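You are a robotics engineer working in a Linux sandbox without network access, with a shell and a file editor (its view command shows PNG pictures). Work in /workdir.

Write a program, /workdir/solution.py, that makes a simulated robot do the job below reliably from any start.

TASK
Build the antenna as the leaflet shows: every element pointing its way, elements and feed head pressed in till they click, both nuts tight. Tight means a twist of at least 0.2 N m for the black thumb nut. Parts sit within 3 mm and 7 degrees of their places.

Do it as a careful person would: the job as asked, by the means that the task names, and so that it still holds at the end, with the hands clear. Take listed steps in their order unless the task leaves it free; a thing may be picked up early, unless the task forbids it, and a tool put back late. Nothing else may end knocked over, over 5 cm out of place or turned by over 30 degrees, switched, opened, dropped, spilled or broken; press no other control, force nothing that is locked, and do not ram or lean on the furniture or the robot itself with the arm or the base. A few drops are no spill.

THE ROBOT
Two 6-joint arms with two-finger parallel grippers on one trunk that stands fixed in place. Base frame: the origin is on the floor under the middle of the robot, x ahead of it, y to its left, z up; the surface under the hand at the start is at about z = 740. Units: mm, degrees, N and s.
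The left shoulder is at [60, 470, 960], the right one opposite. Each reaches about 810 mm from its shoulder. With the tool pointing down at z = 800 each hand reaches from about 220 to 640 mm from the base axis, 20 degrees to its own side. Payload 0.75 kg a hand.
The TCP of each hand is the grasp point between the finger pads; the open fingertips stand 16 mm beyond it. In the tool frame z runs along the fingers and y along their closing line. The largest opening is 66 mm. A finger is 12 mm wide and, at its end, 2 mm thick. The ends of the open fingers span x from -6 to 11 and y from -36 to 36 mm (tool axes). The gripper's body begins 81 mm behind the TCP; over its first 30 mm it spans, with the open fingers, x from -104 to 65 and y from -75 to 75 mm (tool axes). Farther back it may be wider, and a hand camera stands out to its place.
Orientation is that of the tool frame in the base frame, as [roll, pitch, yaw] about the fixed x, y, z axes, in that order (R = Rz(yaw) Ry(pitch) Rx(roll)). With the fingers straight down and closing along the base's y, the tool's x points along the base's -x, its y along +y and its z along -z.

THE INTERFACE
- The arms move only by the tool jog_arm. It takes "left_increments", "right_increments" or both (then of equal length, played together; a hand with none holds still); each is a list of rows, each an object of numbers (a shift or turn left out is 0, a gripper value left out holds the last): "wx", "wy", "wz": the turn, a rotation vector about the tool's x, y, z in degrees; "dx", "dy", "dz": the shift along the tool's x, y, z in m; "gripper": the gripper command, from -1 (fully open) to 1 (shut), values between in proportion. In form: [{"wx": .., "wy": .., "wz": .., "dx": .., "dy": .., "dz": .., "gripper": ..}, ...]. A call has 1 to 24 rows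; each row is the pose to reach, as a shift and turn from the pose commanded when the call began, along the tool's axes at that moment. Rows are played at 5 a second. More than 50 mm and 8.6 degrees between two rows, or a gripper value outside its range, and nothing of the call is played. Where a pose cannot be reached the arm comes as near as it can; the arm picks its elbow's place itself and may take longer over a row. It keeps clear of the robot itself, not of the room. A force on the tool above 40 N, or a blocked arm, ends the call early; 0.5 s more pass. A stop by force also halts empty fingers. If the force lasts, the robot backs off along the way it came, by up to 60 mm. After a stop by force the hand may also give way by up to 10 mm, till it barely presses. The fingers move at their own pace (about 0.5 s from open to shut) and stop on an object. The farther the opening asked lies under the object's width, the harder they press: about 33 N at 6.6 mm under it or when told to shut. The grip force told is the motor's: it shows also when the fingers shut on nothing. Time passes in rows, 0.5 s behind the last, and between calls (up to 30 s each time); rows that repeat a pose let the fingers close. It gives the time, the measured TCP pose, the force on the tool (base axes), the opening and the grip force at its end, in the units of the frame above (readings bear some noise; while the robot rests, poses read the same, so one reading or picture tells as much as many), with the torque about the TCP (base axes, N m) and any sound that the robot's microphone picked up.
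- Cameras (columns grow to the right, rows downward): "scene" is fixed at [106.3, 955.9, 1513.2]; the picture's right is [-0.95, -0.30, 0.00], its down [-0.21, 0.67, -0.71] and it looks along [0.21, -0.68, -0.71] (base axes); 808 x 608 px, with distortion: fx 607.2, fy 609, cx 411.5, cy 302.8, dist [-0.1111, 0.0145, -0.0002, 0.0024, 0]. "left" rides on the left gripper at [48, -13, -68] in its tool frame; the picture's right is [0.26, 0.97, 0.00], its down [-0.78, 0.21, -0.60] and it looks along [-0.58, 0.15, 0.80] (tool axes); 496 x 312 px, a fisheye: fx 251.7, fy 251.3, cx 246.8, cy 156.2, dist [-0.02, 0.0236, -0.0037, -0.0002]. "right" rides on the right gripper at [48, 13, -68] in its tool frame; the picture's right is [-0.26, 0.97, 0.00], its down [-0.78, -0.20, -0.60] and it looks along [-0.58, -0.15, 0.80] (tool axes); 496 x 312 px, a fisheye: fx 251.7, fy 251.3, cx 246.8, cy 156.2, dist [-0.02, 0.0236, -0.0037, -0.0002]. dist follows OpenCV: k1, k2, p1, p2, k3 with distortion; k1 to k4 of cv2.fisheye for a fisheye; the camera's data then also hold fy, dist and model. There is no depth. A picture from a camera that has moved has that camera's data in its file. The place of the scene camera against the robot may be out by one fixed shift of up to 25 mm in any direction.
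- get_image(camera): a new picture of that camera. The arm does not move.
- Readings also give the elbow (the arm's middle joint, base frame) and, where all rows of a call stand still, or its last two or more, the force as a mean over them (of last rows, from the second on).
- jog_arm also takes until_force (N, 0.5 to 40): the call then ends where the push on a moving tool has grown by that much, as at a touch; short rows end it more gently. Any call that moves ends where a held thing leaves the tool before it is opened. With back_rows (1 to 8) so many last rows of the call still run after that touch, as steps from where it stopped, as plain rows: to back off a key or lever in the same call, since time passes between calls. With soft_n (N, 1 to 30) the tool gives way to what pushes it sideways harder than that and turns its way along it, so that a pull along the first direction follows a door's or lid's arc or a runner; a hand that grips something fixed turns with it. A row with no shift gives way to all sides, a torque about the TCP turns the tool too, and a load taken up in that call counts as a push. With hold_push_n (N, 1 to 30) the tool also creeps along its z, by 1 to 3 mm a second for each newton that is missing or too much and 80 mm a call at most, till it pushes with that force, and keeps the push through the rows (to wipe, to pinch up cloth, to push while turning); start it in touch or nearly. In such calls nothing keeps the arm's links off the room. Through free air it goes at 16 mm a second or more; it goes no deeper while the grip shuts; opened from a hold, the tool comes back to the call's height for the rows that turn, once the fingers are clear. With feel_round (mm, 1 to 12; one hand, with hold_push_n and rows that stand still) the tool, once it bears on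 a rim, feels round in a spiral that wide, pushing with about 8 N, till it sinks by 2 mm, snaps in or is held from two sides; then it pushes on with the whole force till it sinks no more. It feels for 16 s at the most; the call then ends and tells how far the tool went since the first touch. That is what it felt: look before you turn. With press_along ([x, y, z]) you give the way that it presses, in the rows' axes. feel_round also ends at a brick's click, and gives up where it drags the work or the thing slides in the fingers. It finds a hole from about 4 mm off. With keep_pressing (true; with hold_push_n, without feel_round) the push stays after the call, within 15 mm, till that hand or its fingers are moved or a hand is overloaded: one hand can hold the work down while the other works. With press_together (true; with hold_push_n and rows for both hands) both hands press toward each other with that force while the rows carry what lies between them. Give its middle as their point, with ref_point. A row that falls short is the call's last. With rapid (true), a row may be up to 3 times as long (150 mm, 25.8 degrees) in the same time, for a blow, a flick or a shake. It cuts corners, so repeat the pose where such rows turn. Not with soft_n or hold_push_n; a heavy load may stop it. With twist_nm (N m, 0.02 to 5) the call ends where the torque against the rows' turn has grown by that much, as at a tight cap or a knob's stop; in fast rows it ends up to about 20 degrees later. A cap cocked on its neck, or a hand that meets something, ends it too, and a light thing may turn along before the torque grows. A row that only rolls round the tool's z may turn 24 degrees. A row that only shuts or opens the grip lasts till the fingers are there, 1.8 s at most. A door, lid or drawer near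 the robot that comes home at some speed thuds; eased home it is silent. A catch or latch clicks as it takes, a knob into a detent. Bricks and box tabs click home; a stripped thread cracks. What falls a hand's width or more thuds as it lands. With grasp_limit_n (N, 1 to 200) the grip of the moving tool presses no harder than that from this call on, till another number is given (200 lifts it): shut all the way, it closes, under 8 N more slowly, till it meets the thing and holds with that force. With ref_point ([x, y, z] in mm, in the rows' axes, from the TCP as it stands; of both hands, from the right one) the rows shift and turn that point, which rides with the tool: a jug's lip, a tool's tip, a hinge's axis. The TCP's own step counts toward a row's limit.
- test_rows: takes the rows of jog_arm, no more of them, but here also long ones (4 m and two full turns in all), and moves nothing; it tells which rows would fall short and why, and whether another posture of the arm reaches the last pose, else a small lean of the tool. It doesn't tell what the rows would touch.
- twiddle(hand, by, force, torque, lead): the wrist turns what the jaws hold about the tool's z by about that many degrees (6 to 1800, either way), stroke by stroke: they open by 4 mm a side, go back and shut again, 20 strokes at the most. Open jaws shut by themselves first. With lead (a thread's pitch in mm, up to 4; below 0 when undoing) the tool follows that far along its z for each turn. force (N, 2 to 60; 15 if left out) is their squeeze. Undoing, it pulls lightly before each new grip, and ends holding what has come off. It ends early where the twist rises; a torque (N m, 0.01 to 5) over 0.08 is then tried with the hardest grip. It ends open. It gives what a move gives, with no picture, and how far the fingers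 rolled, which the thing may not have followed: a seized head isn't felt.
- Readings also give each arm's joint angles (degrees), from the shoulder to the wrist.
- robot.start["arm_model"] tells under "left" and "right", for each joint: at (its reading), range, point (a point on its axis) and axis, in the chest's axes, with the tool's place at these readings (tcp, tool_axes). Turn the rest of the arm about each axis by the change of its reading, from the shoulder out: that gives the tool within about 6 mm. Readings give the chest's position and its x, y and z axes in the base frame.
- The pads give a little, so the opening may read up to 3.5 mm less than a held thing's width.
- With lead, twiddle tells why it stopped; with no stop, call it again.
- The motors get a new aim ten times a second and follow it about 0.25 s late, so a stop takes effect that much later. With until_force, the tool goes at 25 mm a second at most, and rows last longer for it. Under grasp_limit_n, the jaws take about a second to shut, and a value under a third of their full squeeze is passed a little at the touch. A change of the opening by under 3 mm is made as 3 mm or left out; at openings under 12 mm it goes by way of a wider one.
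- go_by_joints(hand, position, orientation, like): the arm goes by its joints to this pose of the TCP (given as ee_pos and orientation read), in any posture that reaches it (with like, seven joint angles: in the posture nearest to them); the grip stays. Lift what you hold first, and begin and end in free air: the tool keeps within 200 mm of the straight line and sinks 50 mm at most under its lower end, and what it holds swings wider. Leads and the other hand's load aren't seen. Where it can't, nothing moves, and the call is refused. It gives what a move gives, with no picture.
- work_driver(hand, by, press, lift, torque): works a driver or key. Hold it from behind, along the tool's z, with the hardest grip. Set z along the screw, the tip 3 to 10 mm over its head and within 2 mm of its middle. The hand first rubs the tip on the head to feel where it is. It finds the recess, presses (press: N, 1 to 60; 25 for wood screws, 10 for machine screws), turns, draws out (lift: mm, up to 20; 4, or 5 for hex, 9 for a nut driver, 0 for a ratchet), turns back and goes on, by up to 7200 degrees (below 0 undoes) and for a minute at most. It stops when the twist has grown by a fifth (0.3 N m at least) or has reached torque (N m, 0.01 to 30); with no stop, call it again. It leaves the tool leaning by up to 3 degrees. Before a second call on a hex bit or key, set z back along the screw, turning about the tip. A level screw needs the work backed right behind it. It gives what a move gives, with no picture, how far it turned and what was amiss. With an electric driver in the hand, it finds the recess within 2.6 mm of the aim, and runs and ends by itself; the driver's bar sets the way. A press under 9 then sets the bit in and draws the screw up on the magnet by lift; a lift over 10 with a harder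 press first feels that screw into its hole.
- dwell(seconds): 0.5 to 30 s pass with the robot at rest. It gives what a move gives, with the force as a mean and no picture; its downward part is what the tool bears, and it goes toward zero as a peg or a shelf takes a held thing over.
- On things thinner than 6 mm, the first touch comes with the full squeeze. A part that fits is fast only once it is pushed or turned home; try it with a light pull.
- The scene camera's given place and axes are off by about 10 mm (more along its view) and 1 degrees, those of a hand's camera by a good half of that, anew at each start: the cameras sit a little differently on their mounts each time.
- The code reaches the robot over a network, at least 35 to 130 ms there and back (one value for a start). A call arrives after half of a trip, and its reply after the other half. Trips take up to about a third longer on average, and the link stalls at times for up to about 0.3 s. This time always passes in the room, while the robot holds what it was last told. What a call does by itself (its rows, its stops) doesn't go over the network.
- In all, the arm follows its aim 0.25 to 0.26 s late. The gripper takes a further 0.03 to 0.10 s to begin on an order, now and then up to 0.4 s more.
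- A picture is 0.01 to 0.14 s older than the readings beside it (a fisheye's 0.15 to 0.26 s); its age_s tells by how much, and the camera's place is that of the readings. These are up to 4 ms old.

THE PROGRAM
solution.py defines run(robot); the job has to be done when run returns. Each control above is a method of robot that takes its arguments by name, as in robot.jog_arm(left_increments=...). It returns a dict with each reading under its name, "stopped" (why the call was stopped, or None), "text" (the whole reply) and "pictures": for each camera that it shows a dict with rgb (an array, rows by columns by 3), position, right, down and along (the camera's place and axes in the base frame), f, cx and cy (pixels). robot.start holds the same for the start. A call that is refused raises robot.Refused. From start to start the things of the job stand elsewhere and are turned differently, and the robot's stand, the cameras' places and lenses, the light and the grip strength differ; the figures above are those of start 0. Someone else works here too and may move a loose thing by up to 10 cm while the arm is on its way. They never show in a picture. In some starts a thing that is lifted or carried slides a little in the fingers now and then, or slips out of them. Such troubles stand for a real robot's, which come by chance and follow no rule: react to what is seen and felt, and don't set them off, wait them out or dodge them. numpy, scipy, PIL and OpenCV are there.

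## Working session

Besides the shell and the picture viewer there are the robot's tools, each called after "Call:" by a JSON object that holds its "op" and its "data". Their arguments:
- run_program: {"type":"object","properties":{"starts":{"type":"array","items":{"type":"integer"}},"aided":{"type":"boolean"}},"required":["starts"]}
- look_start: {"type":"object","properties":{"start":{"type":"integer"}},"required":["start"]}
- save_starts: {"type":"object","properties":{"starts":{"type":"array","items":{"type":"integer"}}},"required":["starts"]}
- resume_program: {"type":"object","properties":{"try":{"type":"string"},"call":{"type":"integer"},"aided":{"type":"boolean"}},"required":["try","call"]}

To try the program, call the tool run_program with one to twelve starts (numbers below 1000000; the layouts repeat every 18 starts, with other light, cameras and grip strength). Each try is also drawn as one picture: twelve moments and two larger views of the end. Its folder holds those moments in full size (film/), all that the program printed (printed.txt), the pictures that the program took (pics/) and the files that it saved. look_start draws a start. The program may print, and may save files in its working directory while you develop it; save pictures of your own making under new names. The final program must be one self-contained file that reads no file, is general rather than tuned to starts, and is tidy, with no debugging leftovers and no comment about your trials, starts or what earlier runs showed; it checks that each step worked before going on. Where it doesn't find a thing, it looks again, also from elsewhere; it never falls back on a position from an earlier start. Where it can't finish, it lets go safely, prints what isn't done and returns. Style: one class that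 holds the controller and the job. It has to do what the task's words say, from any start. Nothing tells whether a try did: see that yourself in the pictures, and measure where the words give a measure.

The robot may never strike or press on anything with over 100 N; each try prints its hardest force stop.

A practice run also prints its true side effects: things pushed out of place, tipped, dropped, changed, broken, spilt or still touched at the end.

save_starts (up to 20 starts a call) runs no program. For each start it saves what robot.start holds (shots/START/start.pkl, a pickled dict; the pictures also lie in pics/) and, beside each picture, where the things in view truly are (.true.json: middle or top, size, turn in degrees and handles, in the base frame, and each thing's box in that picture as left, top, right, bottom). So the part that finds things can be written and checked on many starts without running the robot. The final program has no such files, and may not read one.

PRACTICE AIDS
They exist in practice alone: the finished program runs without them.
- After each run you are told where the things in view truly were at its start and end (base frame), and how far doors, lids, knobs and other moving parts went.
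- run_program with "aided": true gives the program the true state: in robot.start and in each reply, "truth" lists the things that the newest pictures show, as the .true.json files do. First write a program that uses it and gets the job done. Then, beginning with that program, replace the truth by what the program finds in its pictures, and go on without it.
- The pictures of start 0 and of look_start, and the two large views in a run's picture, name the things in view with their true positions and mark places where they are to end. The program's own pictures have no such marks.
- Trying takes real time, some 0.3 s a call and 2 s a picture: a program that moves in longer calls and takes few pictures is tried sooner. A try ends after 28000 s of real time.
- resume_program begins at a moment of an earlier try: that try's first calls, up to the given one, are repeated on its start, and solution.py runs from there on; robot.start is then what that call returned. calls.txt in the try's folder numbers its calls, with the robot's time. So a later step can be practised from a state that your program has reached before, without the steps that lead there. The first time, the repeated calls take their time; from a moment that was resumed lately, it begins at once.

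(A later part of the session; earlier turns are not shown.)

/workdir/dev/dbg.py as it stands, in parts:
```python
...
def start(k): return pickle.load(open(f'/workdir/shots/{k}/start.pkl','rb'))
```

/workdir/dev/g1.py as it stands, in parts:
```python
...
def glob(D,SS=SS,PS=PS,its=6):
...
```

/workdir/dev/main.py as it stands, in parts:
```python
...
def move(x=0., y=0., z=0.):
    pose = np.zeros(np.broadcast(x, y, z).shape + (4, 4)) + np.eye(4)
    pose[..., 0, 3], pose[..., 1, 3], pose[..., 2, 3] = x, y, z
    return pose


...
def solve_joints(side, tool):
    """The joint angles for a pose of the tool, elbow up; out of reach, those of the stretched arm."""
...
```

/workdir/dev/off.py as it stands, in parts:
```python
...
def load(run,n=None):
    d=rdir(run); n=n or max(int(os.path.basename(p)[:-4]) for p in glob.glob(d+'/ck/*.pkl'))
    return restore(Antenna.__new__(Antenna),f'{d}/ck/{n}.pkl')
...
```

```bash
cd /workdir; cat src/a_geo.py src/e_kin.py src/h_ctl.py
```

```text
"""Builds the two-boom antenna with two arms, guided by the hand cameras."""
import functools
import itertools
from types import SimpleNamespace as Record

import cv2
import numpy as np
from numpy.linalg import inv, norm
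from scipy.optimize import least_squares
from scipy.spatial import ConvexHull
from scipy.spatial.transform import Rotation

cv2.setNumThreads(1)


# ---------------------------------------------------------------- poses (4 x 4 or stacks of them, mm and degrees)

def move(x=0., y=0., z=0.):
    pose = np.zeros(np.broadcast(x, y, z).shape + (4, 4)) + np.eye(4)
    pose[..., 0, 3], pose[..., 1, 3], pose[..., 2, 3] = x, y, z
    return pose


def turn(axis, angle):
    i, j = {'x': (1, 2), 'y': (2, 0), 'z': (0, 1)}[axis]
    pose = np.zeros(np.shape(angle) + (4, 4)) + np.eye(4)
    pose[..., i, i] = pose[..., j, j] = np.cos(np.radians(angle))
    pose[..., j, i] = np.sin(np.radians(angle))
    pose[..., i, j] = -pose[..., j, i]
    return pose


def to_pose(step):
    step = np.array(step, float)
    pose = move(*step.T[:3])
    pose[..., :3, :3] = Rotation.from_rotvec(step[..., 3:], degrees=True).as_matrix()
    return pose


def to_step(pose):
    return np.concatenate([pose[..., :3, 3], Rotation.from_matrix(pose[..., :3, :3]).as_rotvec(degrees=True)], -1)


def apply(pose, points):
    points = np.asarray(points, float)
    shift = pose[..., :3, 3] if points.ndim == 1 else pose[..., None, :3, 3]
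    return points @ np.swapaxes(pose[..., :3, :3], -1, -2) + shift


def placed(pose, point):
    """The orientation of pose at another point."""
    pose = pose.copy()
    pose[..., :3, 3] = point
    return pose


def frame(point, z, toward_x):
    """The pose at point with the given z axis, and with x as near to toward_x as may be."""
    z = unit(np.asarray(z, float))
    y = unit(np.cross(z, toward_x))
    pose = move(*point)
    pose[:3, :3] = np.c_[np.cross(y, z), y, z]
    return pose


def between(a, b, shares):
    return a @ to_pose(np.multiply.outer(shares, to_step(inv(a) @ b)))


def gap(a, b):
    """How far two poses lie apart: distance and angle."""
    step = to_step(inv(a) @ b)
    return norm(step[..., :3], axis=-1), norm(step[..., 3:], axis=-1)


def unit(vectors):
    return vectors / (norm(vectors, axis=-1, keepdims=True) + 1e-12)


def angle_between(a, b):
    return np.degrees(np.arccos(np.clip((unit(np.asarray(a, float)) * unit(np.asarray(b, float))).sum(-1), -1, 1)))


def wrap(angle):
    return (angle + 180) % 360 - 180


# ---------------------------------------------------------------- the arms

DOWN = np.diag([-1., 1., -1., 1.])
TIP = move(3.8, 0, 15.6)                    # the grip frame, midway between the fingertips, in the tool frame
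UPPER_ARM, FOREARM, HAND, BEND = 305.853, 300., 199.744, 11.227
LOWEST = np.array([-170, -95, 23, -165, 14, -170])
HIGHEST = np.array([170, 66, 170, 165, 121, 170])
SAG = np.array([0, .75, .3, 0, 0, 0])        # how far each joint rests from its aim, friction aside
FRICTION = np.array([.13, .9, .22, .08, .2, .12])   # how far each joint lags behind its aim
OPEN = 66.
# An arm's errors: joint offsets, give of the wrist joints under the hand's weight, the camera's seat.
USUAL_ERRORS = np.r_[0, -.2, -.15, 0, 0, 0, 0, -.3, 1.2, np.zeros(6)]
ERROR_SPREAD = np.r_[.9, .6, .6, 2, 1.6, 2.7, .3, .4, .3, [.3] * 3, [.2] * 3]


def links(side, joints):
    """The frames of the six joints (each turns about its own z or y) and of the tool."""
    joints = np.moveaxis(joints, -1, 0)
    frames = [move(60, 470 * side, 960) @ turn('z', joints[0])]
    frames.append(frames[-1] @ turn('y', joints[1] + BEND))
    frames.append(frames[-1] @ move(z=UPPER_ARM) @ turn('y', joints[2] - BEND))
    frames.append(frames[-1] @ move(z=FOREARM) @ turn('z', joints[3]))
    frames.append(frames[-1] @ turn('y', joints[4]))
    frames.append(frames[-1] @ turn('z', joints[5]))
    return frames + [frames[-1] @ move(z=HAND)]


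def solve_joints(side, tool):
    """The joint angles for a pose of the tool, elbow up; out of reach, those of the stretched arm."""
    x, y, z = np.moveaxis(tool[..., :3, 3] - HAND * tool[..., :3, 2] - (60, 470 * side, 960), -1, 0)
    cosine = (x * x + y * y + z * z - UPPER_ARM ** 2 - FOREARM ** 2) / (2 * UPPER_ARM * FOREARM)
    elbow = np.arccos(np.clip(cosine, -1, 1))
    shoulder = np.arctan2(np.hypot(x, y), z) - np.arctan2(FOREARM * np.sin(elbow), UPPER_ARM + FOREARM * np.cos(elbow))
    waist, shoulder, elbow = np.degrees([np.arctan2(y, x), shoulder, elbow])
    rest = np.moveaxis(turn('y', -shoulder - elbow) @ turn('z', -waist) @ tool, (-2, -1), (0, 1))
    wrist = np.arctan2([rest[1, 2], np.hypot(rest[0, 2], rest[1, 2]), rest[2, 1]], [rest[0, 2], rest[2, 2], -rest[2, 0]])
    return np.stack([waist, shoulder - BEND, elbow + BEND, *np.degrees(wrist)], -1)


def leeway(joints):
    """How far the joints are from the nearest of their limits."""
    return np.minimum(joints - LOWEST, HIGHEST - joints).min(-1)


def joint_path(side, stations, pace):
    """Joint angles that lead through the stations, in steps that move the fingertips by about pace."""
    path = [np.array(stations[:1])]
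    for a, b in zip(stations, stations[1:]):
        poses = links(side, np.linspace(a, b, 9))[-1] @ TIP
        far, turned = gap(poses[:-1], poses[1:])
        path.append(np.linspace(a, b, int(8 * np.maximum(far, 5 * turned).max() / pace) + 2)[1:])
    return np.vstack(path)


def joint_errors(side, joints, errors):
    """What has to be added to the readings of the joints to get their true angles."""
    frames = links(side, joints)
    lever = apply(frames[5], [-44, -3, 100]) - frames[3][..., :3, 3]
    torques = [.0069 * (lever[..., 0] * link[..., 1, axis] - lever[..., 1] * link[..., 0, axis])
               for link, axis in zip(frames[3:], (2, 1, 2))]
    return errors[:6] + np.stack([0 * torques[0]] * 3 + torques, -1) * np.r_[0, 0, 0, errors[6:9]]


def grip_pose(side, readings, errors):
    return links(side, readings + joint_errors(side, readings, errors))[-1] @ TIP


def calibrate(arms, boom):
    """Finds the arms' errors and the lower boom's place from all sightings of that boom."""
    def misfit(values):
        pose = move(*values[:2], BOOM_TOP) @ turn('z', values[2])
        rows = [values[2:3]]
        for arm, errors in zip(arms, values[3:].reshape(2, -1)):
            rows.append((errors - USUAL_ERRORS) / ERROR_SPREAD)
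            if arm.sightings:
                readings, seen, root = map(np.array, zip(*arm.sightings))
                cameras = grip_pose(arm.side, readings, errors) @ to_pose(errors[9:]) @ arm.mount
                off = np.einsum('nij,nj->ni', root, to_step(inv(cameras @ seen) @ pose))
                size = (off ** 2).sum(1, keepdims=True) / 30 + 1e-9
                rows.append((off * np.sqrt(np.log1p(size) / size)).ravel())
        return np.concatenate(rows)
    values = np.r_[to_step(boom)[[0, 1, 5]], arms[0].errors, arms[1].errors]
    values = least_squares(misfit, values, x_scale='jac', max_nfev=15).x
    arms[0].errors, arms[1].errors = values[3:].reshape(2, -1)
    return move(*values[:2], BOOM_TOP) @ turn('z', values[2])


class Antenna:
    """The controller and the job. A step that goes wrong raises RuntimeError, and the job takes it up again."""

    def __init__(self, robot):
        self.robot = robot
        self.arms = [Record(name=name, side=side, errors=USUAL_ERRORS, sightings=[], lead=np.zeros(6), masks={},
                            gain=None, load=None, parked=False) for name, side in (('left', 1), ('right', -1))]
        self.things, self.dice = [], np.random.default_rng(0)
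        self.add('shoulders', shoulders(), 'black', np.eye(4))
        self.boom = self.add('lower boom', lower_boom(), 'many')
        for colour in COLOURS:
            self.add_parts('element', colour, element(colour), 2)
        self.add_parts('spacer', 'brass', collar(10, 20, 'brass'))
        self.add_parts('spacer', 'white', collar(10, 20, 'white'))
        self.add_parts('upper boom', 'many', upper_boom())
        self.add_parts('nut', 'black', collar(12.8, NUT_HEIGHT, 'black'), 2)
        self.add_parts('feed head', 'white', feed_head())
        self.read(robot.start)
        for arm in self.arms:
            picture = robot.start['pictures'][arm.name]
            arm.mount = inv(arm.tool @ TIP) @ frame(picture['position'], picture['along'], picture['right'])

    def add(self, kind, shape, paint, pose=None, loose=False, **more):
        self.things.append(Record(number=len(self.things), kind=kind, shape=shape, paint=paint, pose=pose, loose=loose, **more))
        return self.things[-1]

    def add_parts(self, kind, paint, shape, count=1):
        same, alike, resting = attitudes(kind, shape)
        grasps = make_grasps(kind, shape)
        for _ in range(count):
            self.add(kind, shape, paint, loose=True, same=same, alike=alike, resting=resting, grasps=grasps, last_seen=None)

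    def other(self, arm):
        return self.arms[arm is self.arms[0]]

    def holder(self, thing):
        return next((arm for arm in self.arms if arm.load is thing), None)

    # ------------------------------------------------------------ moving

    def read(self, reply):
        self.reply = reply
        for arm in self.arms:
            arm.tool = move(*reply[arm.name + '_ee_pos'])
            arm.tool[:3, :3] = Rotation.from_euler('xyz', reply[arm.name + '_orientation'], degrees=True).as_matrix()
            arm.opening = reply[arm.name + '_gripper_width']
            self.take_readings(arm, solve_joints(arm.side, arm.tool))
        return reply

    @staticmethod
    def take_readings(arm, readings):
        arm.readings = readings
        arm.joints = readings + joint_errors(arm.side, readings, arm.errors)
        arm.pose = links(arm.side, arm.joints)[-1] @ TIP
        if arm.load:
            arm.load.pose = arm.pose @ inv(arm.grasp['pose'])

    def jog(self, arm, steps, opening=None, **options):
        """Plays steps (mm and degrees) from the commanded pose of the tool."""
        rows = [dict(zip(('dx', 'dy', 'dz', 'wx', 'wy', 'wz'), (step * [.001, .001, .001, 1, 1, 1]).tolist()))
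                for step in np.asarray(steps, float)]
        if opening is not None:
            rows = [dict(row, gripper=float(np.clip(1 - 2 * opening / OPEN, -1, 1))) for row in rows]
        return self.read(self.robot.jog_arm(**{arm.name + '_increments': rows}, **options))

    def follow(self, arm, path, opening=None, extra=0.):
        """Leads the joints through true angles, one set a row, aiming each ahead by as much as friction holds it back."""
        reached, lead, aims = arm.readings, np.clip(arm.lead, -FRICTION, FRICTION), [arm.readings + arm.lead]
        for target in path - joint_errors(arm.side, path, arm.errors):
            moving = abs(target - reached) > .02
            lead, reached = np.where(moving, np.sign(target - reached) * FRICTION, lead), np.where(moving, target, reached)
            aims.append(reached + lead * (1 + extra))
        poses = links(arm.side, aims - SAG)[-1]
        far, turned = gap(poses[:-1], poses[1:])
        counts = np.maximum(far / 44, turned / 7.8).astype(int) + 1
        aims = np.vstack([aims[0], *[np.linspace(a, b, n + 1)[1:] for a, b, n in zip(aims, aims[1:], counts)], aims[-1]])
        poses = links(arm.side, aims - SAG)[-1]
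        for first in range(0, len(poses) - 1, 24):
            stopped = self.jog(arm, to_step(inv(poses[first]) @ poses[first + 1:first + 25]), opening)['stopped']
            far, turned = gap(arm.tool, poses[first:first + 25][-1])
            if stopped or far > 40 or turned > 9:
                arm.lead = np.zeros(6)
                raise RuntimeError(f'the {arm.name} arm was stopped: {stopped or "it fell short"}')
        arm.lead = lead

    def line(self, arm, goal, opening=None, pace=12.):
        """Moves the fingertips straight to a pose, easing in."""
        far, turned = gap(arm.pose, goal)
        shares = np.linspace(0, 1, int(max(far / pace, turned / 4) + 2.5))[1:]
        path = solve_joints(arm.side, between(arm.pose, goal, np.sin(shares * np.pi / 2)) @ inv(TIP))
        if leeway(path).min() < -4:
            raise RuntimeError(f'the {arm.name} arm cannot reach that far')
        self.follow(arm, path, opening)

    def settle(self, arm, goal, tolerances, point=(0, 0, 0)):
        """Nudges the joints until a point that rides with the hand is where it is when the hand is at the goal.
        tolerances: along and about the room's axes. Joints that need not turn back for it do most of the work.
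        Where the hand meets something, it gives up and takes back the nudges that went into pressing."""
        stuck, owed, best, idle = np.zeros(6), np.zeros(6), np.inf, 0
        for _ in range(14):
            poses = links(arm.side, arm.joints + np.r_[np.zeros((1, 6)), np.eye(6) / 10])[-1] @ TIP
            errors = np.c_[apply(poses, point) - apply(goal, point), to_step(poses @ inv(goal))[:, 3:]] / tolerances
            if abs(errors[0]).max() < 1:
                return True
            idle = idle + 1 if abs(norm(errors[0]) - best) < .15 * best else 0
            best = best if idle else norm(errors[0])
            if idle > 2:
                break
            slopes, effort = (errors[1:] - errors[0]).T * 10, np.full(6, .5)
            for _ in range(2):
                change = -np.linalg.solve(slopes.T @ slopes + np.diag(effort), slopes.T @ errors[0])
                effort = np.where(change * arm.lead < 0, 40 * FRICTION, .5)
            change = np.where(abs(change) * norm(slopes, axis=0) > .25, .85 * change, 0)
            before, extra = arm.joints, .3 * (stuck * change > 0)
            self.follow(arm, (arm.joints + change)[None], extra=extra)
            stuck = np.where((arm.joints - before) * change < .25 * change ** 2, change, 0)
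            owed = np.where((stuck != 0) | (change == 0), owed + stuck + extra * arm.lead, 0)
        arm.lead = arm.lead + owed
        self.follow(arm, arm.joints[None])
        return False

    def sweep(self, arm, stations, opening=None, pace=32.):
        """Moves by the joints through stations of true angles."""
        path = joint_path(arm.side, [arm.joints, *stations], pace)
        self.follow(arm, np.vstack([path[1:-1], path[-1] + (path[-2] - path[-1]) * np.array([[.45], [.15], [0]])]), opening)


    def surroundings(self, arm, *apart, hands=True):
        """Points on all that an arm has to keep clear of."""
        other = self.other(arm)
        bodies = [(thing.shape, thing.pose) for thing in self.things
                  if thing.pose is not None and thing is not arm.load and thing not in apart]
        bodies += [(hand_shape(other.side, round(other.opening)), other.pose)] * hands
        return np.vstack([apply(pose, shape.cloud) for shape, pose in bodies])

    @staticmethod
    def room(arm, pose, points, opening=None):
        """How far a hand at a pose, and what it holds, keep from the points and from the bench."""
        bodies = [(hand_shape(arm.side, round(opening or arm.opening)), pose)]
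        if arm.load:
            bodies.append((arm.load.shape, pose @ inv(arm.grasp['pose'])))
        return min(min(clearance(shape, place, points), headroom(shape, place)) for shape, place in bodies)

    def travel(self, arm, goal, opening=None):
        """Moves by the joints to a pose, round whatever is in the way."""
        def joints_at(pose):
            return np.clip(solve_joints(arm.side, pose @ inv(TIP)), LOWEST + 1, HIGHEST - 1)

        def trouble(index):
            poses = links(arm.side, joint_path(arm.side, [arm.joints, *ways[index]], 14))[-1] @ TIP
            steps = np.arange(len(poses))
            needed = np.minimum(15, np.minimum(ends[0] - 2 + 3 * steps, ends[1] - 2 + 3 * steps[::-1]))
            margin = body_room(arm.side, poses, widest)
            cost = 2 * max(0, min(22, margin[0], margin[-1]) - margin.min())
            for step in np.argsort(poses[:, 2, 3]):
                cost += max(0, needed[step] - self.room(arm, poses[step], points, widest)) ** 2 / 4
                if cost > 60:
                    return np.inf
            return cost

        points, widest, end = self.surroundings(arm), max(arm.opening, opening or 0), joints_at(goal)
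        ends = [self.room(arm, pose, points, widest) for pose in (arm.pose, goal)]
        ways = [[end]]
        for heights in itertools.product((0, 40, 100, 170), repeat=2):
            lifted = [joints_at(move(z=height) @ pose) for height, pose in zip(heights, (arm.pose, goal))]
            for x, z in ((0, 0), (380, 950), (420, 1030)):
                middle = links(arm.side, (lifted[0] + lifted[1]) / 2)[-1] @ TIP
                ways.append(lifted[:1] + [joints_at(placed(middle, (x, middle[1, 3], z)))] * (x > 0) + lifted[1:] + [end])
        lengths = np.array([norm(np.diff([arm.joints, *way], axis=0), axis=1).sum() / 25 for way in ways])
        index = cheapest(lengths, trouble)[1]
        if index is None:
            raise RuntimeError(f'the {arm.name} arm finds no free way')
        arm.parked = False
        self.sweep(arm, ways[index], opening)

    def park(self, arm):
        if not arm.parked:
            self.travel(arm, move(280, 540 * arm.side, 1000) @ DOWN)
            arm.parked = True

    def set_fingers(self, arm, opening):
        self.jog(arm, np.zeros((3, 6)), opening)
```

```bash
cd /workdir; cat src/k_skill.py src/l_job.py
```

```text
    # ------------------------------------------------------------ handling parts

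    def grip(self, arm, thing, grasp):
        """Shuts the fingers and checks that they have the part. The pads set it straight but for their own plane."""
        off = to_step(inv(thing.pose @ grasp['pose']) @ arm.pose)
        grasp['pose'] = grasp['pose'] @ to_pose(off * [1, 0, 1, 0, 1, 0])
        self.set_fingers(arm, SHUT)
        if not grasp['width'] - 4.5 < arm.opening < grasp['width'] + 3.5:
            self.set_fingers(arm, max(arm.opening, grasp['width']) + GAPE)
            self.line(arm, arm.pose @ move(z=-STANDOFF))
            raise RuntimeError(f'the {arm.name} hand missed the {thing.paint} {thing.kind}')
        arm.load, arm.grasp = thing, grasp

    def release(self, arm):
        """Opens the fingers a little and draws the hand back."""
        arm.load = None
        self.set_fingers(arm, arm.grasp['width'] + GAPE)
        self.line(arm, arm.pose @ move(z=-STANDOFF))

    def check_load(self, arm):
        if arm.load and arm.opening < arm.grasp['width'] - 4.8 - .2 * max(0, arm.grasp['width'] - 8):
            thing, arm.load = arm.load, None
            self.lose(thing)
            raise RuntimeError(f'the {thing.paint} {thing.kind} slipped out of the {arm.name} hand')

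    def close_in(self, arm, thing, grasp):
        """Brings the open fingers round a part and shuts them."""
        goal = thing.pose @ grasp['pose']
        self.line(arm, goal @ move(z=-20), grasp['width'] + GAPE)
        self.settle(arm, goal @ move(z=-20), [1.5, 1.5, 2.5, 1.5, 1.5, 1.5])
        self.line(arm, goal @ move(z=-1), pace=6)
        self.settle(arm, goal, [1, 1, .7, 1.5, 1.5, 1.5])
        self.grip(arm, thing, grasp)

    def lift_out(self, arm):
        """Raises what the hand has taken, drawing it out sideways first if something is above it."""
        points, start = self.surroundings(arm, hands=False), arm.pose
        along = np.degrees(np.arctan2(*arm.load.pose[1::-1, np.ptp(arm.load.shape.corners, axis=0).argmax()]))
        ways = [np.array([(0, 0, STANDOFF)])]
        for lift, length, heading in itertools.product((7, 16), (25, 50, 90, 140, 200, 260, 320), along + np.arange(0, 360, 30)):
            x, y, _ = apply(turn('z', heading), (length, 0, 0))
            ways.append(np.array([(0, 0, lift), (x, y, lift), (x, y, lift + STANDOFF)]))
        costs = np.array([norm(way[-1]) / 60 + strain(arm.side, move(*way.T) @ start, arm.opening).max() / 3 for way in ways])

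        def trouble(index):
            corners, cost = np.vstack([(0, 0, 0), ways[index]]), 0.
            for a, b in zip(corners, corners[1:]):
                for shift in np.linspace(a, b, int(norm(b - a) / 7) + 2)[1:]:
                    needed = min(5, norm(shift) / 4 - 4)
                    cost += max(0, needed - self.room(arm, move(*shift) @ start, points))
                    if cost > 40:
                        return 40
            return cost
        index = cheapest(costs, trouble)[1]
        for shift in ways[index or 0]:
            self.line(arm, move(*shift) @ start, pace=8)
        self.check_load(arm)

    def pick(self, arm, thing, grasp):
        """Picks a part up, unless it turns out to lie otherwise than was thought."""
        like = thing.pose @ grasp['pose']
        middle = (like[:3, 3] + apply(thing.pose, thing.shape.middle if thing.kind == 'upper boom' else (0, 0, 0))) / 2
        views = self.look_at([arm], middle, 190, like @ turn('x', 20 * arm.side), thing)
        if views and not self.confirm(thing, views):
            return
        pose = thing.pose @ grasp['pose'] @ move(z=-STANDOFF)
        wide = min(self.room(arm, pose, self.surroundings(arm), OPEN), body_room(arm.side, pose[None], OPEN)[0] - 15) > 8
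        self.park(self.other(arm))
        self.travel(arm, pose, OPEN if wide else grasp['width'] + GAPE)
        if self.confirm(thing, views + [self.look(arm)]):
            self.close_in(arm, thing, grasp)
            self.lift_out(arm)

    def hand_over(self, giver, grasp):
        """Passes a part to the other hand, unless it turns out to sit otherwise than was thought."""
        thing, taker = giver.load, self.other(giver)
        pose = self.meeting(giver, thing, giver.grasp, grasp, self.surroundings(giver, hands=False))[1]
        if gap(pose, thing.pose)[0] > 3 or gap(pose, thing.pose)[1] > 3:
            self.park(taker)
            self.travel(giver, pose @ giver.grasp['pose'])
            self.check_load(giver)
        self.travel(taker, thing.pose @ grasp['pose'] @ move(z=-STANDOFF), min(OPEN, grasp['width'] + 35))
        if self.measure_load(giver, self.look(taker)):
            self.close_in(taker, thing, grasp)
            self.release(giver)
            self.park(giver)
            self.check_load(taker)

    def fetch(self, thing, goals, mounting=True):
        """Gets a part into a hand that can set it at one of the goals. Gives that arm and that goal."""
        for _ in range(12):
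            if thing.pose is None:
                self.search(thing)
            route, holder = self.route(thing, goals, mounting), self.holder(thing)
            if not route.holds and mounting:
                self.relocate(thing, lambda: self.route(thing, goals).cost)
            elif not route.holds:
                break
            elif not holder:
                self.pick(route.holds[0][0], thing, route.holds[0][1])
            elif len(route.holds) > 1:
                self.hand_over(holder, route.holds[1][1])
            else:
                return holder, route.goal
        raise RuntimeError(f'the {thing.paint} {thing.kind} cannot be brought to its place')

    def free_places(self, thing):
        """Poses in which a part may be laid down on the bench, the handiest first."""
        ways = thing.alike if self.holder(thing) else thing.resting
        x, y, yaw = (axis.ravel() for axis in np.meshgrid(np.arange(-215, 120, 45), np.arange(-600, 300, 50), np.arange(0, 360, 45)))
        spots = self.boom.pose @ move(x, y, FLOOR) @ turn('z', yaw + 22 * (y % 100 > 0))
        poses = (spots[:, None] @ move(*-thing.shape.middle * [1, 1, 0]) @ ways).reshape(-1, 4, 4)
        poses = move(z=-headroom(thing.shape, poses)) @ poses
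        poses = poses[self.vacant(apply(poses, thing.shape.corners[::5]), ()).all(1)]
        costs = norm(apply(poses, thing.shape.middle)[:, :2] - (340, 80), axis=1) + self.dice.uniform(0, 250, len(poses))
        points = self.surroundings(self.arms[0], thing, hands=False)
        points = points[points[:, 2] < TABLE + 50]
        return (pose for pose in poses[np.argsort(costs)] if clearance(thing.shape, pose, points, 22) >= 22)

    def relocate(self, thing, prospect):
        """Lays a part down elsewhere, at a place for which prospect() gives a low cost."""
        places, options, holder, pose = self.free_places(thing), [], self.holder(thing), thing.pose
        for _ in range(25):
            goals = np.array(list(itertools.islice(places, 8)))
            route = self.route(thing, goals, False) if len(goals) else None
            if route and route.holds:
                thing.pose = route.goal
                if holder:
                    holder.load = None
                options.append((route.cost + prospect(), route.goal))
                thing.pose = pose
                if holder:
                    holder.load = thing
            if sum(cost < HOPELESS for cost, _ in options) > 3:
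                break
        cost, goal = min(options, key=lambda option: option[0], default=(np.inf, None))
        if cost >= HOPELESS:
            raise RuntimeError(f'the {thing.paint} {thing.kind} cannot be got at')
        self.lay_down(*self.fetch(thing, goal[None], False))

    def lay_down(self, arm, goal):
        pose = goal @ arm.grasp['pose']
        self.park(self.other(arm))
        self.travel(arm, move(z=25) @ pose)
        self.check_load(arm)
        self.line(arm, move(z=2) @ pose, pace=6)
        self.settle(arm, pose, [4, 4, .8, 2, 2, 3])
        self.release(arm)

    # ------------------------------------------------------------ mounting parts

    def aim(self, arm, step, twist, height, tolerances=(.4, .4, 1.2, 1, 1, 1)):
        """Holds a part at a height above its place. twist: which of its like ways round it is to take.
        Gives the pose that the part is to have, as the hand's camera sees it."""
        thing = arm.load
        foot = (0, thing.shape.middle[1], thing.shape.corners[:, 2].min())
        self.park(self.other(arm))
        self.travel(arm, move(z=height + 14) @ step.base.pose @ step.place @ twist @ arm.grasp['pose'])
        for above in (height + 4, height):
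            self.check_load(arm)
            view = self.look(arm)
            if not self.measure_load(arm, view):
                raise RuntimeError(f'the {thing.paint} {thing.kind} has shifted in the {arm.name} hand')
            site = self.site(view, step)
            pose = move(z=above) @ site @ twist @ arm.grasp['pose']
            self.line(arm, pose, pace=5)
            self.settle(arm, pose, tolerances, apply(inv(twist @ arm.grasp['pose']), foot))
        return site

    def press(self, arm, force, **options):
        """Presses straight down. Tells whether something was heard to snap in."""
        reply = self.jog(arm, np.zeros((5, 6)), hold_push_n=force, press_along=(-arm.tool[2, :3]).tolist(), **options)
        arm.lead = np.zeros(6)
        return any(line.startswith('heard') and ('snap' in line or 'click' in line) for line in reply['text'].split('\n'))

    @staticmethod
    def height_over(site, thing):
        return apply(inv(site) @ thing.pose, thing.shape.middle)[2] - thing.shape.middle[2]

    def give_up_try(self, arm, site, height, trouble):
        self.check_load(arm)
        self.line(arm, move(z=max(height - self.height_over(site, arm.load), 0) + 10) @ arm.pose, pace=5)
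        raise RuntimeError(f'the {arm.load.paint} {arm.load.kind} {trouble}')

    def plug_in(self, arm, step, twist):
        """Presses an element or the feed head into its square hole until it snaps."""
        thing = arm.load
        height = 3 - thing.shape.corners[:, 2].min() - step.place[2, 3]
        site = self.aim(arm, step, twist, height)
        snapped = self.press(arm, 28, feel_round=3)
        for pitch, roll in ((0, 0), (3, 0), (-3, 0), (6, 1.5), (-6, -1.5)):
            depth = self.height_over(site, thing)
            if snapped or depth > height - 6:
                break
            mouth = site @ twist @ move(z=-step.place[2, 3])
            rocked = mouth @ turn('y', pitch) @ turn('x', roll) @ move(z=step.place[2, 3] + max(depth, 0) + 1)
            self.line(arm, rocked @ arm.grasp['pose'])
            snapped = self.press(arm, 30)
        if not snapped:
            self.give_up_try(arm, site, height, 'did not snap in')
        self.release(arm)

    @staticmethod
    def over_stud(step, thing):
        """The height above its place at which a part just clears the stud."""
        return BOOM_TOP + STUD_TOP + 3 - thing.shape.corners[:, 2].min() - (step.base.pose @ step.place)[2, 3]

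    def slip_on(self, arm, step, twist):
        """Lowers a spacer over its stud, or the upper boom over both."""
        thing = arm.load
        height = self.over_stud(step, thing)
        site = self.aim(arm, step, twist, height, (.3, .3, 1.2, .4, 1, .1) if thing.kind == 'upper boom' else (.4, .4, 1.2, 1, 1, 2))
        self.press(arm, 9, feel_round=3)
        if self.height_over(site, thing) > 2.5:
            self.give_up_try(arm, site, height, 'did not go on')
        self.release(arm)

    def screw_on(self, arm, step, twist):
        raise RuntimeError('nut')

    # ------------------------------------------------------------ the job

    def leaflet_steps(self):
        """What goes where, in the leaflet's order. The rods point to either side in turn, the upper ones against the lower."""
        def step(kind, paint, base, place, skill):
            return Record(kind=kind, paint=paint, base=base, place=place, skill=skill, thing=None, done=False)

        def elements(base, first):
            return [step('element', colour, base, move(0, -place, 8) @ turn('z', first + 180 * index), 'plug_in')
                    for index, (colour, place) in enumerate(zip(COLOURS, SOCKETS))]
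        lower, upper = self.boom, next(thing for thing in self.things if thing.kind == 'upper boom')
        return [*elements(lower, 0),
                step('spacer', 'brass', lower, move(0, 0, 10), 'slip_on'),
                step('spacer', 'white', lower, move(0, -FAR_STUD, 10), 'slip_on'),
                step('upper boom', 'many', lower, move(0, 0, 40), 'slip_on'),
                *[step('nut', 'black', upper, move(0, -place, NUT_HEIGHT / 2), 'screw_on') for place in (0, FAR_STUD)],
                *elements(upper, 180),
                step('feed head', 'white', upper, move(0, -FEED_SOCKET, 11), 'plug_in')]

    def choose(self, step):
        """The part for a step: the one in hand, else the handiest, with a liking for one that the rods would roof over."""
        def cost(thing):
            x, y, _ = apply(inv(self.boom.pose) @ thing.pose, thing.shape.middle)
            roofed = (-FEED_SOCKET < y < 40) * max(0, 190 - abs(x)) / 6
            return self.route(thing, goals).cost - roofed * (step.base is self.boom) - 100 * bool(self.holder(thing))
        goals = step.base.pose @ step.place
        things = [thing for thing in self.things if thing.loose and (thing.kind, thing.paint) == (step.kind, step.paint)]
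        goals = goals @ things[0].same
        known = [thing for thing in things if thing.pose is not None]
        return min(known, key=cost) if len(known) > 1 else (known or things)[0]

    def mount(self, step):
        thing, goal = self.choose(step), step.base.pose @ step.place
        arm, twisted = self.fetch(thing, goal @ thing.same)
        getattr(self, step.skill)(arm, step, inv(goal) @ twisted)
        self.inspect(arm, thing, goal)
        thing.loose, step.done = False, True

    def inspect(self, arm, thing, goal):
        """Checks by sight that a part sits at its place."""
        view = self.look(arm)
        result = fit([view], thing.shape, goal, [1, 1, 1, 1, 1, 1], self.screens(thing), (4, 2, 1.5))
        thing.pose = result.pose if thing.kind == 'upper boom' else goal
        if result.score < .3:
            self.lose(thing)
            raise RuntimeError(f'the {thing.paint} {thing.kind} is not at its place')

    def recover(self):
        """Draws both hands clear after a mishap."""
        for arm in self.arms:
            try:
                self.check_load(arm)
            except RuntimeError as trouble:
                print(trouble)
            if not arm.parked and self.room(arm, arm.pose, self.surroundings(arm)) < 10:
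                back = move(z=25) @ arm.pose if arm.load else arm.pose @ move(z=-STANDOFF)
                self.line(arm, back, None if arm.load else min(OPEN, arm.opening + 4))

    def attempt(self, action, *arguments, tries=8):
        for _ in range(tries):
            try:
                return action(*arguments)
            except RuntimeError as trouble:
                print(trouble)
                self.recover()
        raise RuntimeError('too many mishaps')

    def build(self):
        self.steps = self.leaflet_steps()
        self.attempt(self.survey, tries=1)
        for step in self.steps:
            self.attempt(self.mount, step)
        for arm in self.arms:
            self.park(arm)


def run(robot):
    Antenna(robot).build()
```

```bash
cd /workdir; export OMP_NUM_THREADS=1; python3 - <<'E'
import pickle, numpy as np
np.set_printoptions(precision=2, suppress=True, linewidth=200)
for r in ('023_start0',):
    out=pickle.load(open(f'runs/{r}/out.pkl','rb'))
    for q0,rec in out[:2]:
        print(r,q0)
        for c,m,f,t in rec: print(c,m,np.array(f))
E
```

```text
023_start0 [ -46.85   51.59   36.77   -0.31   92.22 -147.01]
[0.06 0.3  0.1  0.06 0.08 0.07] [-0.01  0.32  0.28  0.27  0.04 -0.06] [-8.5  9.2 -2.3]
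[0.12 0.6  0.2  0.12 0.16 0.14] [0.19 0.52 0.01 0.1  0.22 0.13] [-1.5  1.6  1.6]
[0.18 0.9  0.3  0.18 0.24 0.21] [0.16 0.64 0.5  0.12 0.2  0.1 ] [ 1.  -1.6  2.1]
[0.24 1.2  0.4  0.24 0.32 0.28] [0.21 0.82 0.52 0.48 0.35 0.16] [ 2.  -1.9  2.5]
[0.3  1.5  0.5  0.3  0.4  0.35] [0.38 1.03 1.06 0.31 0.08 0.21] [ 1.5 -2.2  2.6]
[0.36 1.8  0.6  0.36 0.48 0.42] [0.43 1.72 0.9  0.34 0.49 0.23] [ 1.8 -0.9  2.3]
[0.42 2.1  0.7  0.42 0.56 0.49] [0.43 1.91 0.68 0.48 0.55 0.24] [-2.2  1.7  1.5]
[0.48 2.4  0.8  0.48 0.64 0.56] [0.45 2.66 0.35 0.5  1.07 0.23] [-10.   10.3  -1. ]
[0.54 2.7  0.9  0.54 0.72 0.63] [0.48 2.44 1.43 0.61 0.39 0.25] [-6.2  6.3  0.2]
[0.6 3.  1.  0.6 0.8 0.7] [0.52 3.18 0.75 0.58 1.18 0.26] [-7.6  8.1 -0.7]
[0.54 2.7  0.9  0.54 0.72 0.63] [0.52 3.25 0.21 0.64 1.37 0.28] [ 0.2 -0.3  0.2]
[0.48 2.4  0.8  0.48 0.64 0.56] [0.51 3.36 0.26 0.58 1.13 0.26] [ 0.1 -0.1 -0.1]
[0.42 2.1  0.7  0.42 0.56 0.49] [0.55 3.32 0.91 0.53 0.43 0.3 ] [ 7.1 -8.3  1. ]
[0.36 1.8  0.6  0.36 0.48 0.42] [0.49 3.27 0.33 0.61 1.01 0.25] [-5.   5.  -2.8]
[0.3  1.5  0.5  0.3  0.4  0.35] [0.5  3.21 0.49 0.44 0.66 0.27] [-3.5  3.6 -2.2]
[0.24 1.2  0.4  0.24 0.32 0.28] [0.36 3.31 0.93 0.38 0.04 0.13] [ 4.9 -6.5 -0.8]
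[0.18 0.9  0.3  0.18 0.24 0.21] [0.23 3.17 0.31 0.48 0.61 0.01] [ 3.7 -3.8 -2.2]
[0.12 0.6  0.2  0.12 0.16 0.14] [0.26 3.22 0.11 0.32 0.51 0.05] [ 2.6 -1.6 -1.5]
[0.06 0.3  0.1  0.06 0.08 0.07] [ 0.23  3.17 -0.47  0.35  0.64  0.03] [ 6.8 -7.  -1.3]
[0. 0. 0. 0. 0. 0.] [ 0.22  3.1  -0.51  0.29  0.66  0.02] [ 1.4  0.3 -3.2]
[-0.06 -0.3  -0.1  -0.06 -0.08 -0.07] [ 0.21  2.29 -0.39  0.08  0.29  0.03] [ 4.  -3.1 -2. ]
[-0.12 -0.6  -0.2  -0.12 -0.16 -0.14] [ 0.17  2.3  -0.72  0.06  0.39 -0.01] [-0.4 -0.2 -3.6]
[-0.06 -0.3  -0.1  -0.06 -0.08 -0.07] [ 0.16  1.97  0.15  0.09 -0.28 -0.01] [ 10.2 -12.4   0.1]
[0. 0. 0. 0. 0. 0.] [ 0.15  2.06  0.09  0.06 -0.18 -0.02] [  9.4 -10.2  -0.8]
[0.06 0.3  0.1  0.06 0.08 0.07] [ 0.19  1.89  0.39 -0.   -0.03  0.01] [ 8.5 -8.9  1.7]
[0.12 0.6  0.2  0.12 0.16 0.14] [ 0.22  1.9   0.83  0.02 -0.26 -0.07] [ 7.5 -8.9  0.6]
[0.18 0.9  0.3  0.18 0.24 0.21] [ 0.24  1.78  1.02  0.18 -0.07 -0.05] [ 6.2 -6.5  1.6]
[0.24 1.2  0.4  0.24 0.32 0.28] [ 0.27  1.87  1.41  0.35 -0.3  -0.02] [ 7.6 -7.8  0.8]
[0.3  1.5  0.5  0.3  0.4  0.35] [0.38 1.92 0.96 0.3  0.37 0.08] [-7.8  6.9 -1.4]
[0.36 1.8  0.6  0.36 0.48 0.42] [0.35 1.96 0.92 0.38 0.32 0.05] [-4.1  4.  -0.1]
[0.42 2.1  0.7  0.42 0.56 0.49] [0.38 1.87 1.19 0.52 0.3  0.48] [-3.6  3.9  1.8]
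[0.48 2.4  0.8  0.48 0.64 0.56] [0.45 2.73 0.51 0.49 0.98 0.52] [-9.9 10.5 -1.5]
[0.54 2.7  0.9  0.54 0.72 0.63] [0.48 2.73 1.01 0.52 0.71 0.54] [ 2.4 -3.3  2.3]
[0.6 3.  1.  0.6 0.8 0.7] [0.55 2.9  1.62 0.72 0.4  0.59] [ 2.3 -4.3  2.9]
023_start0 [-25.86   0.19 122.12  25.19  30.48 -45.09]
[0.06 0.3  0.1  0.06 0.08 0.07] [-0.19  1.63  0.28 -0.26  0.17  0.03] [ 3.5 -2.1 -2.2]
[0.12 0.6  0.2  0.12 0.16 0.14] [ 0.02  1.59  0.39 -0.35  0.31  0.27] [ 1.  -0.2 -2.1]
[0.18 0.9  0.3  0.18 0.24 0.21] [0.03 1.52 0.57 0.14 0.13 0.  ] [ 3.5 -1.5  1.1]
[0.24 1.2  0.4  0.24 0.32 0.28] [ 0.1   1.6   0.55 -0.09  0.38  0.34] [-2.2 -0.3 -0.7]
[0.3  1.5  0.5  0.3  0.4  0.35] [0.14 1.63 0.64 0.39 0.32 0.11] [ 0.1 -0.6  1.1]
[0.36 1.8  0.6  0.36 0.48 0.42] [0.17 1.61 0.73 0.22 0.28 0.35] [ 0.3 -1.1  3.1]
[0.42 2.1  0.7  0.42 0.56 0.49] [0.16 1.81 0.76 0.67 0.51 0.09] [0.2 0.  2.5]
[0.48 2.4  0.8  0.48 0.64 0.56] [0.29 2.22 0.79 0.24 0.7  0.65] [-0.7 -0.3  1.2]
[0.54 2.7  0.9  0.54 0.72 0.63] [0.34 2.43 0.98 0.44 0.72 0.7 ] [ 0.6 -0.4  1.7]
[0.6 3.  1.  0.6 0.8 0.7] [0.31 2.68 1.09 0.28 1.01 1.02] [-1.1 -0.4  1.6]
[0.54 2.7  0.9  0.54 0.72 0.63] [0.38 2.74 1.15 0.2  0.93 1.13] [ 1.5 -0.5  1. ]
[0.48 2.4  0.8  0.48 0.64 0.56] [ 0.49  2.74  1.19 -0.41  0.87  1.57] [-1.6  0.5 -0.5]
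[0.42 2.1  0.7  0.42 0.56 0.49] [0.42 2.74 1.17 0.22 0.8  0.87] [-0.6  1.  -0.8]
[0.36 1.8  0.6  0.36 0.48 0.42] [0.38 2.75 1.11 0.17 0.86 0.55] [ 1.2  0.2 -1.2]
[0.3  1.5  0.5  0.3  0.4  0.35] [ 0.31  2.72  1.1  -0.29  0.53  0.97] [-0.1 -0.3 -2.4]
[0.24 1.2  0.4  0.24 0.32 0.28] [0.27 2.7  1.09 0.11 0.5  0.41] [ 2.1 -1.8 -3.4]
[0.18 0.9  0.3  0.18 0.24 0.21] [ 0.26  2.43  0.93 -0.33  0.68  0.7 ] [-0.9  0.2 -3.9]
[0.12 0.6  0.2  0.12 0.16 0.14] [ 0.25  2.13  0.8  -0.52  0.29  0.77] [ 2.9 -1.4 -3. ]
[0.06 0.3  0.1  0.06 0.08 0.07] [ 0.19  1.88  0.75 -0.62  0.33  0.77] [ 0.5  0.2 -4.1]
[0. 0. 0. 0. 0. 0.] [ 0.22  1.58  0.63 -0.81  0.35  0.87] [ 0.4  1.2 -2.8]
[-0.06 -0.3  -0.1  -0.06 -0.08 -0.07] [-0.09  1.14  0.59 -0.6   0.37  0.62] [ 0.8 -0.6 -3.3]
[-0.12 -0.6  -0.2  -0.12 -0.16 -0.14] [-0.08  0.85  0.48 -0.81  0.34  0.63] [ 1.2 -0.5 -3.2]
[-0.06 -0.3  -0.1  -0.06 -0.08 -0.07] [-0.09  0.8   0.45 -0.51  0.02  0.14] [ 3.  -0.8 -1. ]
[0. 0. 0. 0. 0. 0.] [-0.15  0.79  0.45 -0.7   0.09  0.68] [ 3.7 -2.4 -1.5]
[0.06 0.3  0.1  0.06 0.08 0.07] [-0.1   0.75  0.51 -0.45  0.05  0.67] [ 0.9 -0.3  0. ]
[0.12 0.6  0.2  0.12 0.16 0.14] [-0.04  0.78  0.47 -0.35  0.1   0.3 ] [1. 0. 1.]
[0.18 0.9  0.3  0.18 0.24 0.21] [-0.01  0.76  0.56  0.02  0.07  0.25] [ 1.4 -0.5  1.5]
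[0.24 1.2  0.4  0.24 0.32 0.28] [0.04 0.78 0.61 0.18 0.34 0.31] [0.9 0.2 1.5]
[0.3  1.5  0.5  0.3  0.4  0.35] [ 0.23  1.07  0.71 -0.43  0.53  1.18] [-1.   0.5  1.7]
[0.36 1.8  0.6  0.36 0.48 0.42] [ 0.33  1.23  0.92 -0.22  0.43  1.  ] [-0.1 -0.9  1.8]
[0.42 2.1  0.7  0.42 0.56 0.49] [0.33 1.57 0.99 0.36 0.48 0.59] [0.5 0.1 2.1]
[0.48 2.4  0.8  0.48 0.64 0.56] [0.31 2.05 1.12 0.08 0.69 0.95] [-2.3  0.6  0.5]
[0.54 2.7  0.9  0.54 0.72 0.63] [ 0.55  2.21  1.19 -0.04  0.61  1.22] [-0.5  0.   1.9]
[0.6 3.  1.  0.6 0.8 0.7] [0.56 2.54 1.21 0.5  0.71 0.87] [0.3 0.8 1.8]
```

```bash
cd /workdir; export OMP_NUM_THREADS=1; cat dev/devrun.py; ls shots | head -30; python3 - <<'E'
import pickle, numpy as np, sys, glob
sys.path.insert(0,'dev')
from main import *
np.set_printoptions(precision=2, suppress=True, linewidth=200)
D=[]
for f in sorted(glob.glob('shots/*/start.pkl')):
    s=pickle.load(open(f,'rb'))
    for n,side in (('left',1),('right',-1)):
        tool=move(*s[n+'_ee_pos']); tool[:3,:3]=Rotation.from_euler('xyz',s[n+'_orientation'],degrees=True).as_matrix()
        q=solve_joints(side,tool); j=np.array(s[n+'_joint angles'])
        if len(D)<6: print(n,q,j)
        D.append((side,q,j))
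print(s.keys())
print(s['left_ee_pos'],s['left_orientation'],s['left_joint angles'], s['pictures']['left']['position'], s['pictures']['left']['along'])
E
```

```text
import sys,os,time,traceback; sys.path.insert(0,'/workdir/dev')
from dbg import *
import main
T0=time.time()
def say(*a):
    with open('notes.txt','a') as f: print(*a,file=f)
class Proxy:
    def __init__(s,robot,n=0): s.robot=robot; s.n=n; s.start=robot.start; s.Refused=robot.Refused; s.pics=0
    def __getattr__(s,name):
        f=getattr(s.robot,name)
        def g(**k):
            s.n+=1; r=f(**k)
            if name=='get_image': s.pics+=1
            else:
                txt=[l for l in r['text'].split('\n') if l.strip() and not l.startswith(('left_','right_','chest','t:','left joints','right joints'))]
                if txt and name!='dwell' or set(k)-{'left_increments','right_increments','seconds'} or 'heard' in r['text']: say(f'   #{s.n}',name,*[f'{a[:6]}={b}' for a,b in k.items() if 'incr' not in a and a not in('hand','press_along')],' | '.join(txt).replace('; the commanded pose is now the measured one','').replace('tool went since the first touch','went').replace('it sank and bears again, or is held from two sides','sank')[:400])
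            return r
        return g
def P6(P): return None if P is None else np.r_[P[:3,3],Rotation.from_matrix(P[:3,:3]).as_euler('xyz',degrees=True)].round(1).tolist()
def nm(t): return f'{t.paint} {t.kind}{t.number}'
class Dev(Antenna):
    def look(s,arm):
        v=super().look(arm); os.makedirs('views',exist_ok=True); s.nv=getattr(s,'nv',0)+1; v.n=s.nv
        d=dict(vars(v),image=v.image.astype('u1'),mask=None,things=[(t.number,t.pose) for t in s.things],arms=[(a.pose,a.opening) for a in s.arms],mount=arm.mount,call=s.robot.n)
        pickle.dump(d,open(f'views/{s.nv}.pkl','wb')); return v
    def save(s,tag):
        s.read(s.robot.dwell(seconds=.5)); os.makedirs('ck',exist_ok=True)
        st={k:v for k,v in vars(s).items() if k not in('robot','reply')}
        masks=[a.masks for a in s.arms]
        for a in s.arms: a.masks={}
        keep=[(t,t.grasps) for t in s.things if hasattr(t,'grasps')]
        for t,_ in keep: t.grasps=None
        pickle.dump(st,open(f'ck/{s.robot.n}.pkl','wb'))
        for t,g in keep: t.grasps=g
        for a,m in zip(s.arms,masks): a.masks=m
        say(f'== ck {s.robot.n} {tag} t={s.reply["t"]:.0f} real={time.time()-T0:.0f} cpu={time.process_time():.0f} view={getattr(s,"nv",0)}')
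def restore(c,path):
    st=pickle.load(open(path,'rb')); vars(c).update(st); G={}; refresh(c)
    for t in c.things:
        if hasattr(t,'grasps'):
            if (t.kind,t.paint) not in G: G[t.kind,t.paint]=make_grasps(t.kind,t.shape)
            t.grasps=G[t.kind,t.paint]; t.same,t.alike,t.resting=attitudes(t.kind,t.shape)
    if not hasattr(c,'dice'): c.dice=np.random.default_rng(0)
    return c
def begin(robot,cls=Dev):
    if robot.start['t']>1:
        path=open('/workdir/dev/resume.txt').read().strip(); c=restore(cls.__new__(cls),path)
        c.robot=Proxy(robot,int(os.path.basename(path)[:-4])); c.read(robot.start); return c,True
    return cls(Proxy(robot)),False
def gs(g):
    P=g['pose']; return 'w%.0f p%s z%s y%s'%(g['width'],P[:3,3].round(1).tolist(),P[:3,2].round(2).tolist(),P[:3,1].round(1).tolist())
def st(P): return to_step(P).round(1).tolist()
def wrapm(name,report):
    f=getattr(Antenna,name)
    def g(s,*a,**k):
        pre=report(s,None,*a,**k); r=f(s,*a,**k); report(s,(r,pre),*a,**k); return r
    setattr(Dev,name,g)
LAST={}
_fit=main.fit
def fit2(*a,**k):
    r=_fit(*a,**k); LAST.setdefault('fits',[]).append(r); del LAST['fits'][:-60]; return r
main.fit=fit2
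def r_route(s,o,t,*a,**k):
    if o and not getattr(s,'quiet',0): say(f' #{s.robot.n} route',nm(t),'%.1f'%o[0].cost,*[a.name[0]+' '+gs(g) for a,g in o[0].holds or []])
def r_confirm(s,o,t,v):
    if not o: LAST['fits']=[]; return t.pose
    F=LAST['fits']; say(f'  v{s.nv} confirm',o[0],st(inv(o[1])@t.pose),'head %.1f'%headroom(t.shape,t.pose),'flat %.2f/%d free %.2f last %.2f/%d'%(F[-3].score,F[-3].count,F[-2].score,F[-1].score,F[-1].count))
def r_load(s,o,a,v):
    if not o: LAST['fits']=[]; return a.load.pose
    b=max(LAST['fits'],key=merit); say(f'  v{s.nv} load',o[0],st(inv(o[1])@a.load.pose),'sc %.2f/%d n%d'%(b.score,b.count,len(LAST['fits'])))
def r_site(s,o,v,step):
    if o: b=LAST['fits'][-1]; LAST['site']=o[0]; say('   site',st(inv(step.base.pose@step.place)@o[0]),'sc %.2f/%d'%(b.score,b.count))
def r_press(s,o,a,*x,**k):
    r=st(inv(LAST['site'])@a.load.pose) if a.load and 'site' in LAST else None
    if not o: return r
    say('   press',o[1],'->',r,o[0],a.opening)
def r_inspect(s,o,a,t,goal):
    if o: b=LAST['fits'][-1]; say(f'  v{s.nv} inspect',st(inv(goal)@b.pose),'sc %.2f/%d'%(b.score,b.count))
def quiet(name):
    f=getattr(Antenna,name)
    def g(s,*a,**k):
        s.quiet=getattr(s,'quiet',0)+1
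        try: return f(s,*a,**k)
        finally: s.quiet-=1
    setattr(Dev,name,g)
quiet('choose')
main.print=lambda *a: say('!!',*a)
def r_settle(s,o,a,goal,tol,point=(0,0,0)):
    if not o: LAST['trace']=[(a.pose,a.joints)]; return s.robot.n
    T=LAST.pop('trace')
    if not o[0] or s.robot.n-o[1]>8:
        say('   settle',o[0],s.robot.n-o[1],(apply(a.pose,point)-apply(goal,point)).round(1),st(a.pose@inv(goal))[3:])
        say('     trace',a.joints.round(),*[(apply(P,point)-apply(goal,point)).round(1).tolist() for P,J in T]); say('     tracej',*[(J-a.joints).round(2).tolist() for P,J in T])
def r_follow(s,o,a,*x,**k):
    if o and 'trace' in LAST: LAST['trace'].append((a.pose,a.joints))
def r_grip(s,o,a,t,g):
    if not o: return a.pose
    say(f'  #{s.robot.n} grip',a.name,a.opening,'moved',st(inv(o[1])@a.pose))
for n,r in dict(follow=r_follow,route=r_route,confirm=r_confirm,measure_load=r_load,site=r_site,settle=r_settle,grip=r_grip,press=r_press,inspect=r_inspect).items(): wrapm(n,r)
def refresh(c):
    for t in c.things:
        if t.kind=='element': t.shape=element(t.paint)
        if t.kind=='feed head': t.shape=feed_head()
        if t.kind=='nut': t.shape=collar(12.8, NUT_HEIGHT, 'black')
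        if t.kind=='stand': t.shape=stand()
        if t.kind=='base plate': t.shape=base_plate()
        if t.kind=='spacer': t.shape=collar(10,20,t.paint)
        if t.kind=='upper boom': t.shape=upper_boom()
0
1
10
11
12
13
14
15
16
17
2
3
4
5
6
7
8
9
left [-51.61  15.08  75.27   0.06  90.37 -51.51] [51.6 15.1  0.  75.3  0.  90.3 51.5]
right [60.43 16.63 66.2  -0.04 97.84 60.42] [60.4 16.6  0.  66.2  0.  97.8 60.3]
left [-38.01  -2.54  82.98  -0.01 100.05 -38.01] [ 38.   -2.5   0.   83.    0.  100.1  37.9]
right [ 56.76  41.34  37.55  -0.05 101.92  56.65] [ 56.7  41.4   0.   37.5   0.  102.   56.6]
left [-27.12  -2.17  91.47   0.13  91.33 -27.02] [27.1 -2.1  0.  91.5 -0.1 91.4 26.9]
right [ 64.62  41.64  36.9   -0.03 102.22  64.51] [ 64.6  41.7   0.   36.8   0.  102.3  64.5]
dict_keys(['stopped', 'text', 't', 'left_ee_pos', 'left_orientation', 'left_contact_force', 'left_moment', 'left_gripper_width', 'left_finger_force', 'left_joint angles', 'left_elbow', 'right_ee_pos', 'right_orientation', 'right_contact_force', 'right_moment', 'right_gripper_width', 'right_finger_force', 'right_joint angles', 'right_elbow', 'chest position', 'chest axes', 'pictures', 'arm_model'])
[310.0, 282.0, 1125.3] [179.6, -0.4, 180.0] [37.0, -7.3, 0.0, 85.8, 0.0, 102.1, 37.0] [ 262.9  268.4 1193.2] [ 0.57  0.16 -0.81]
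```

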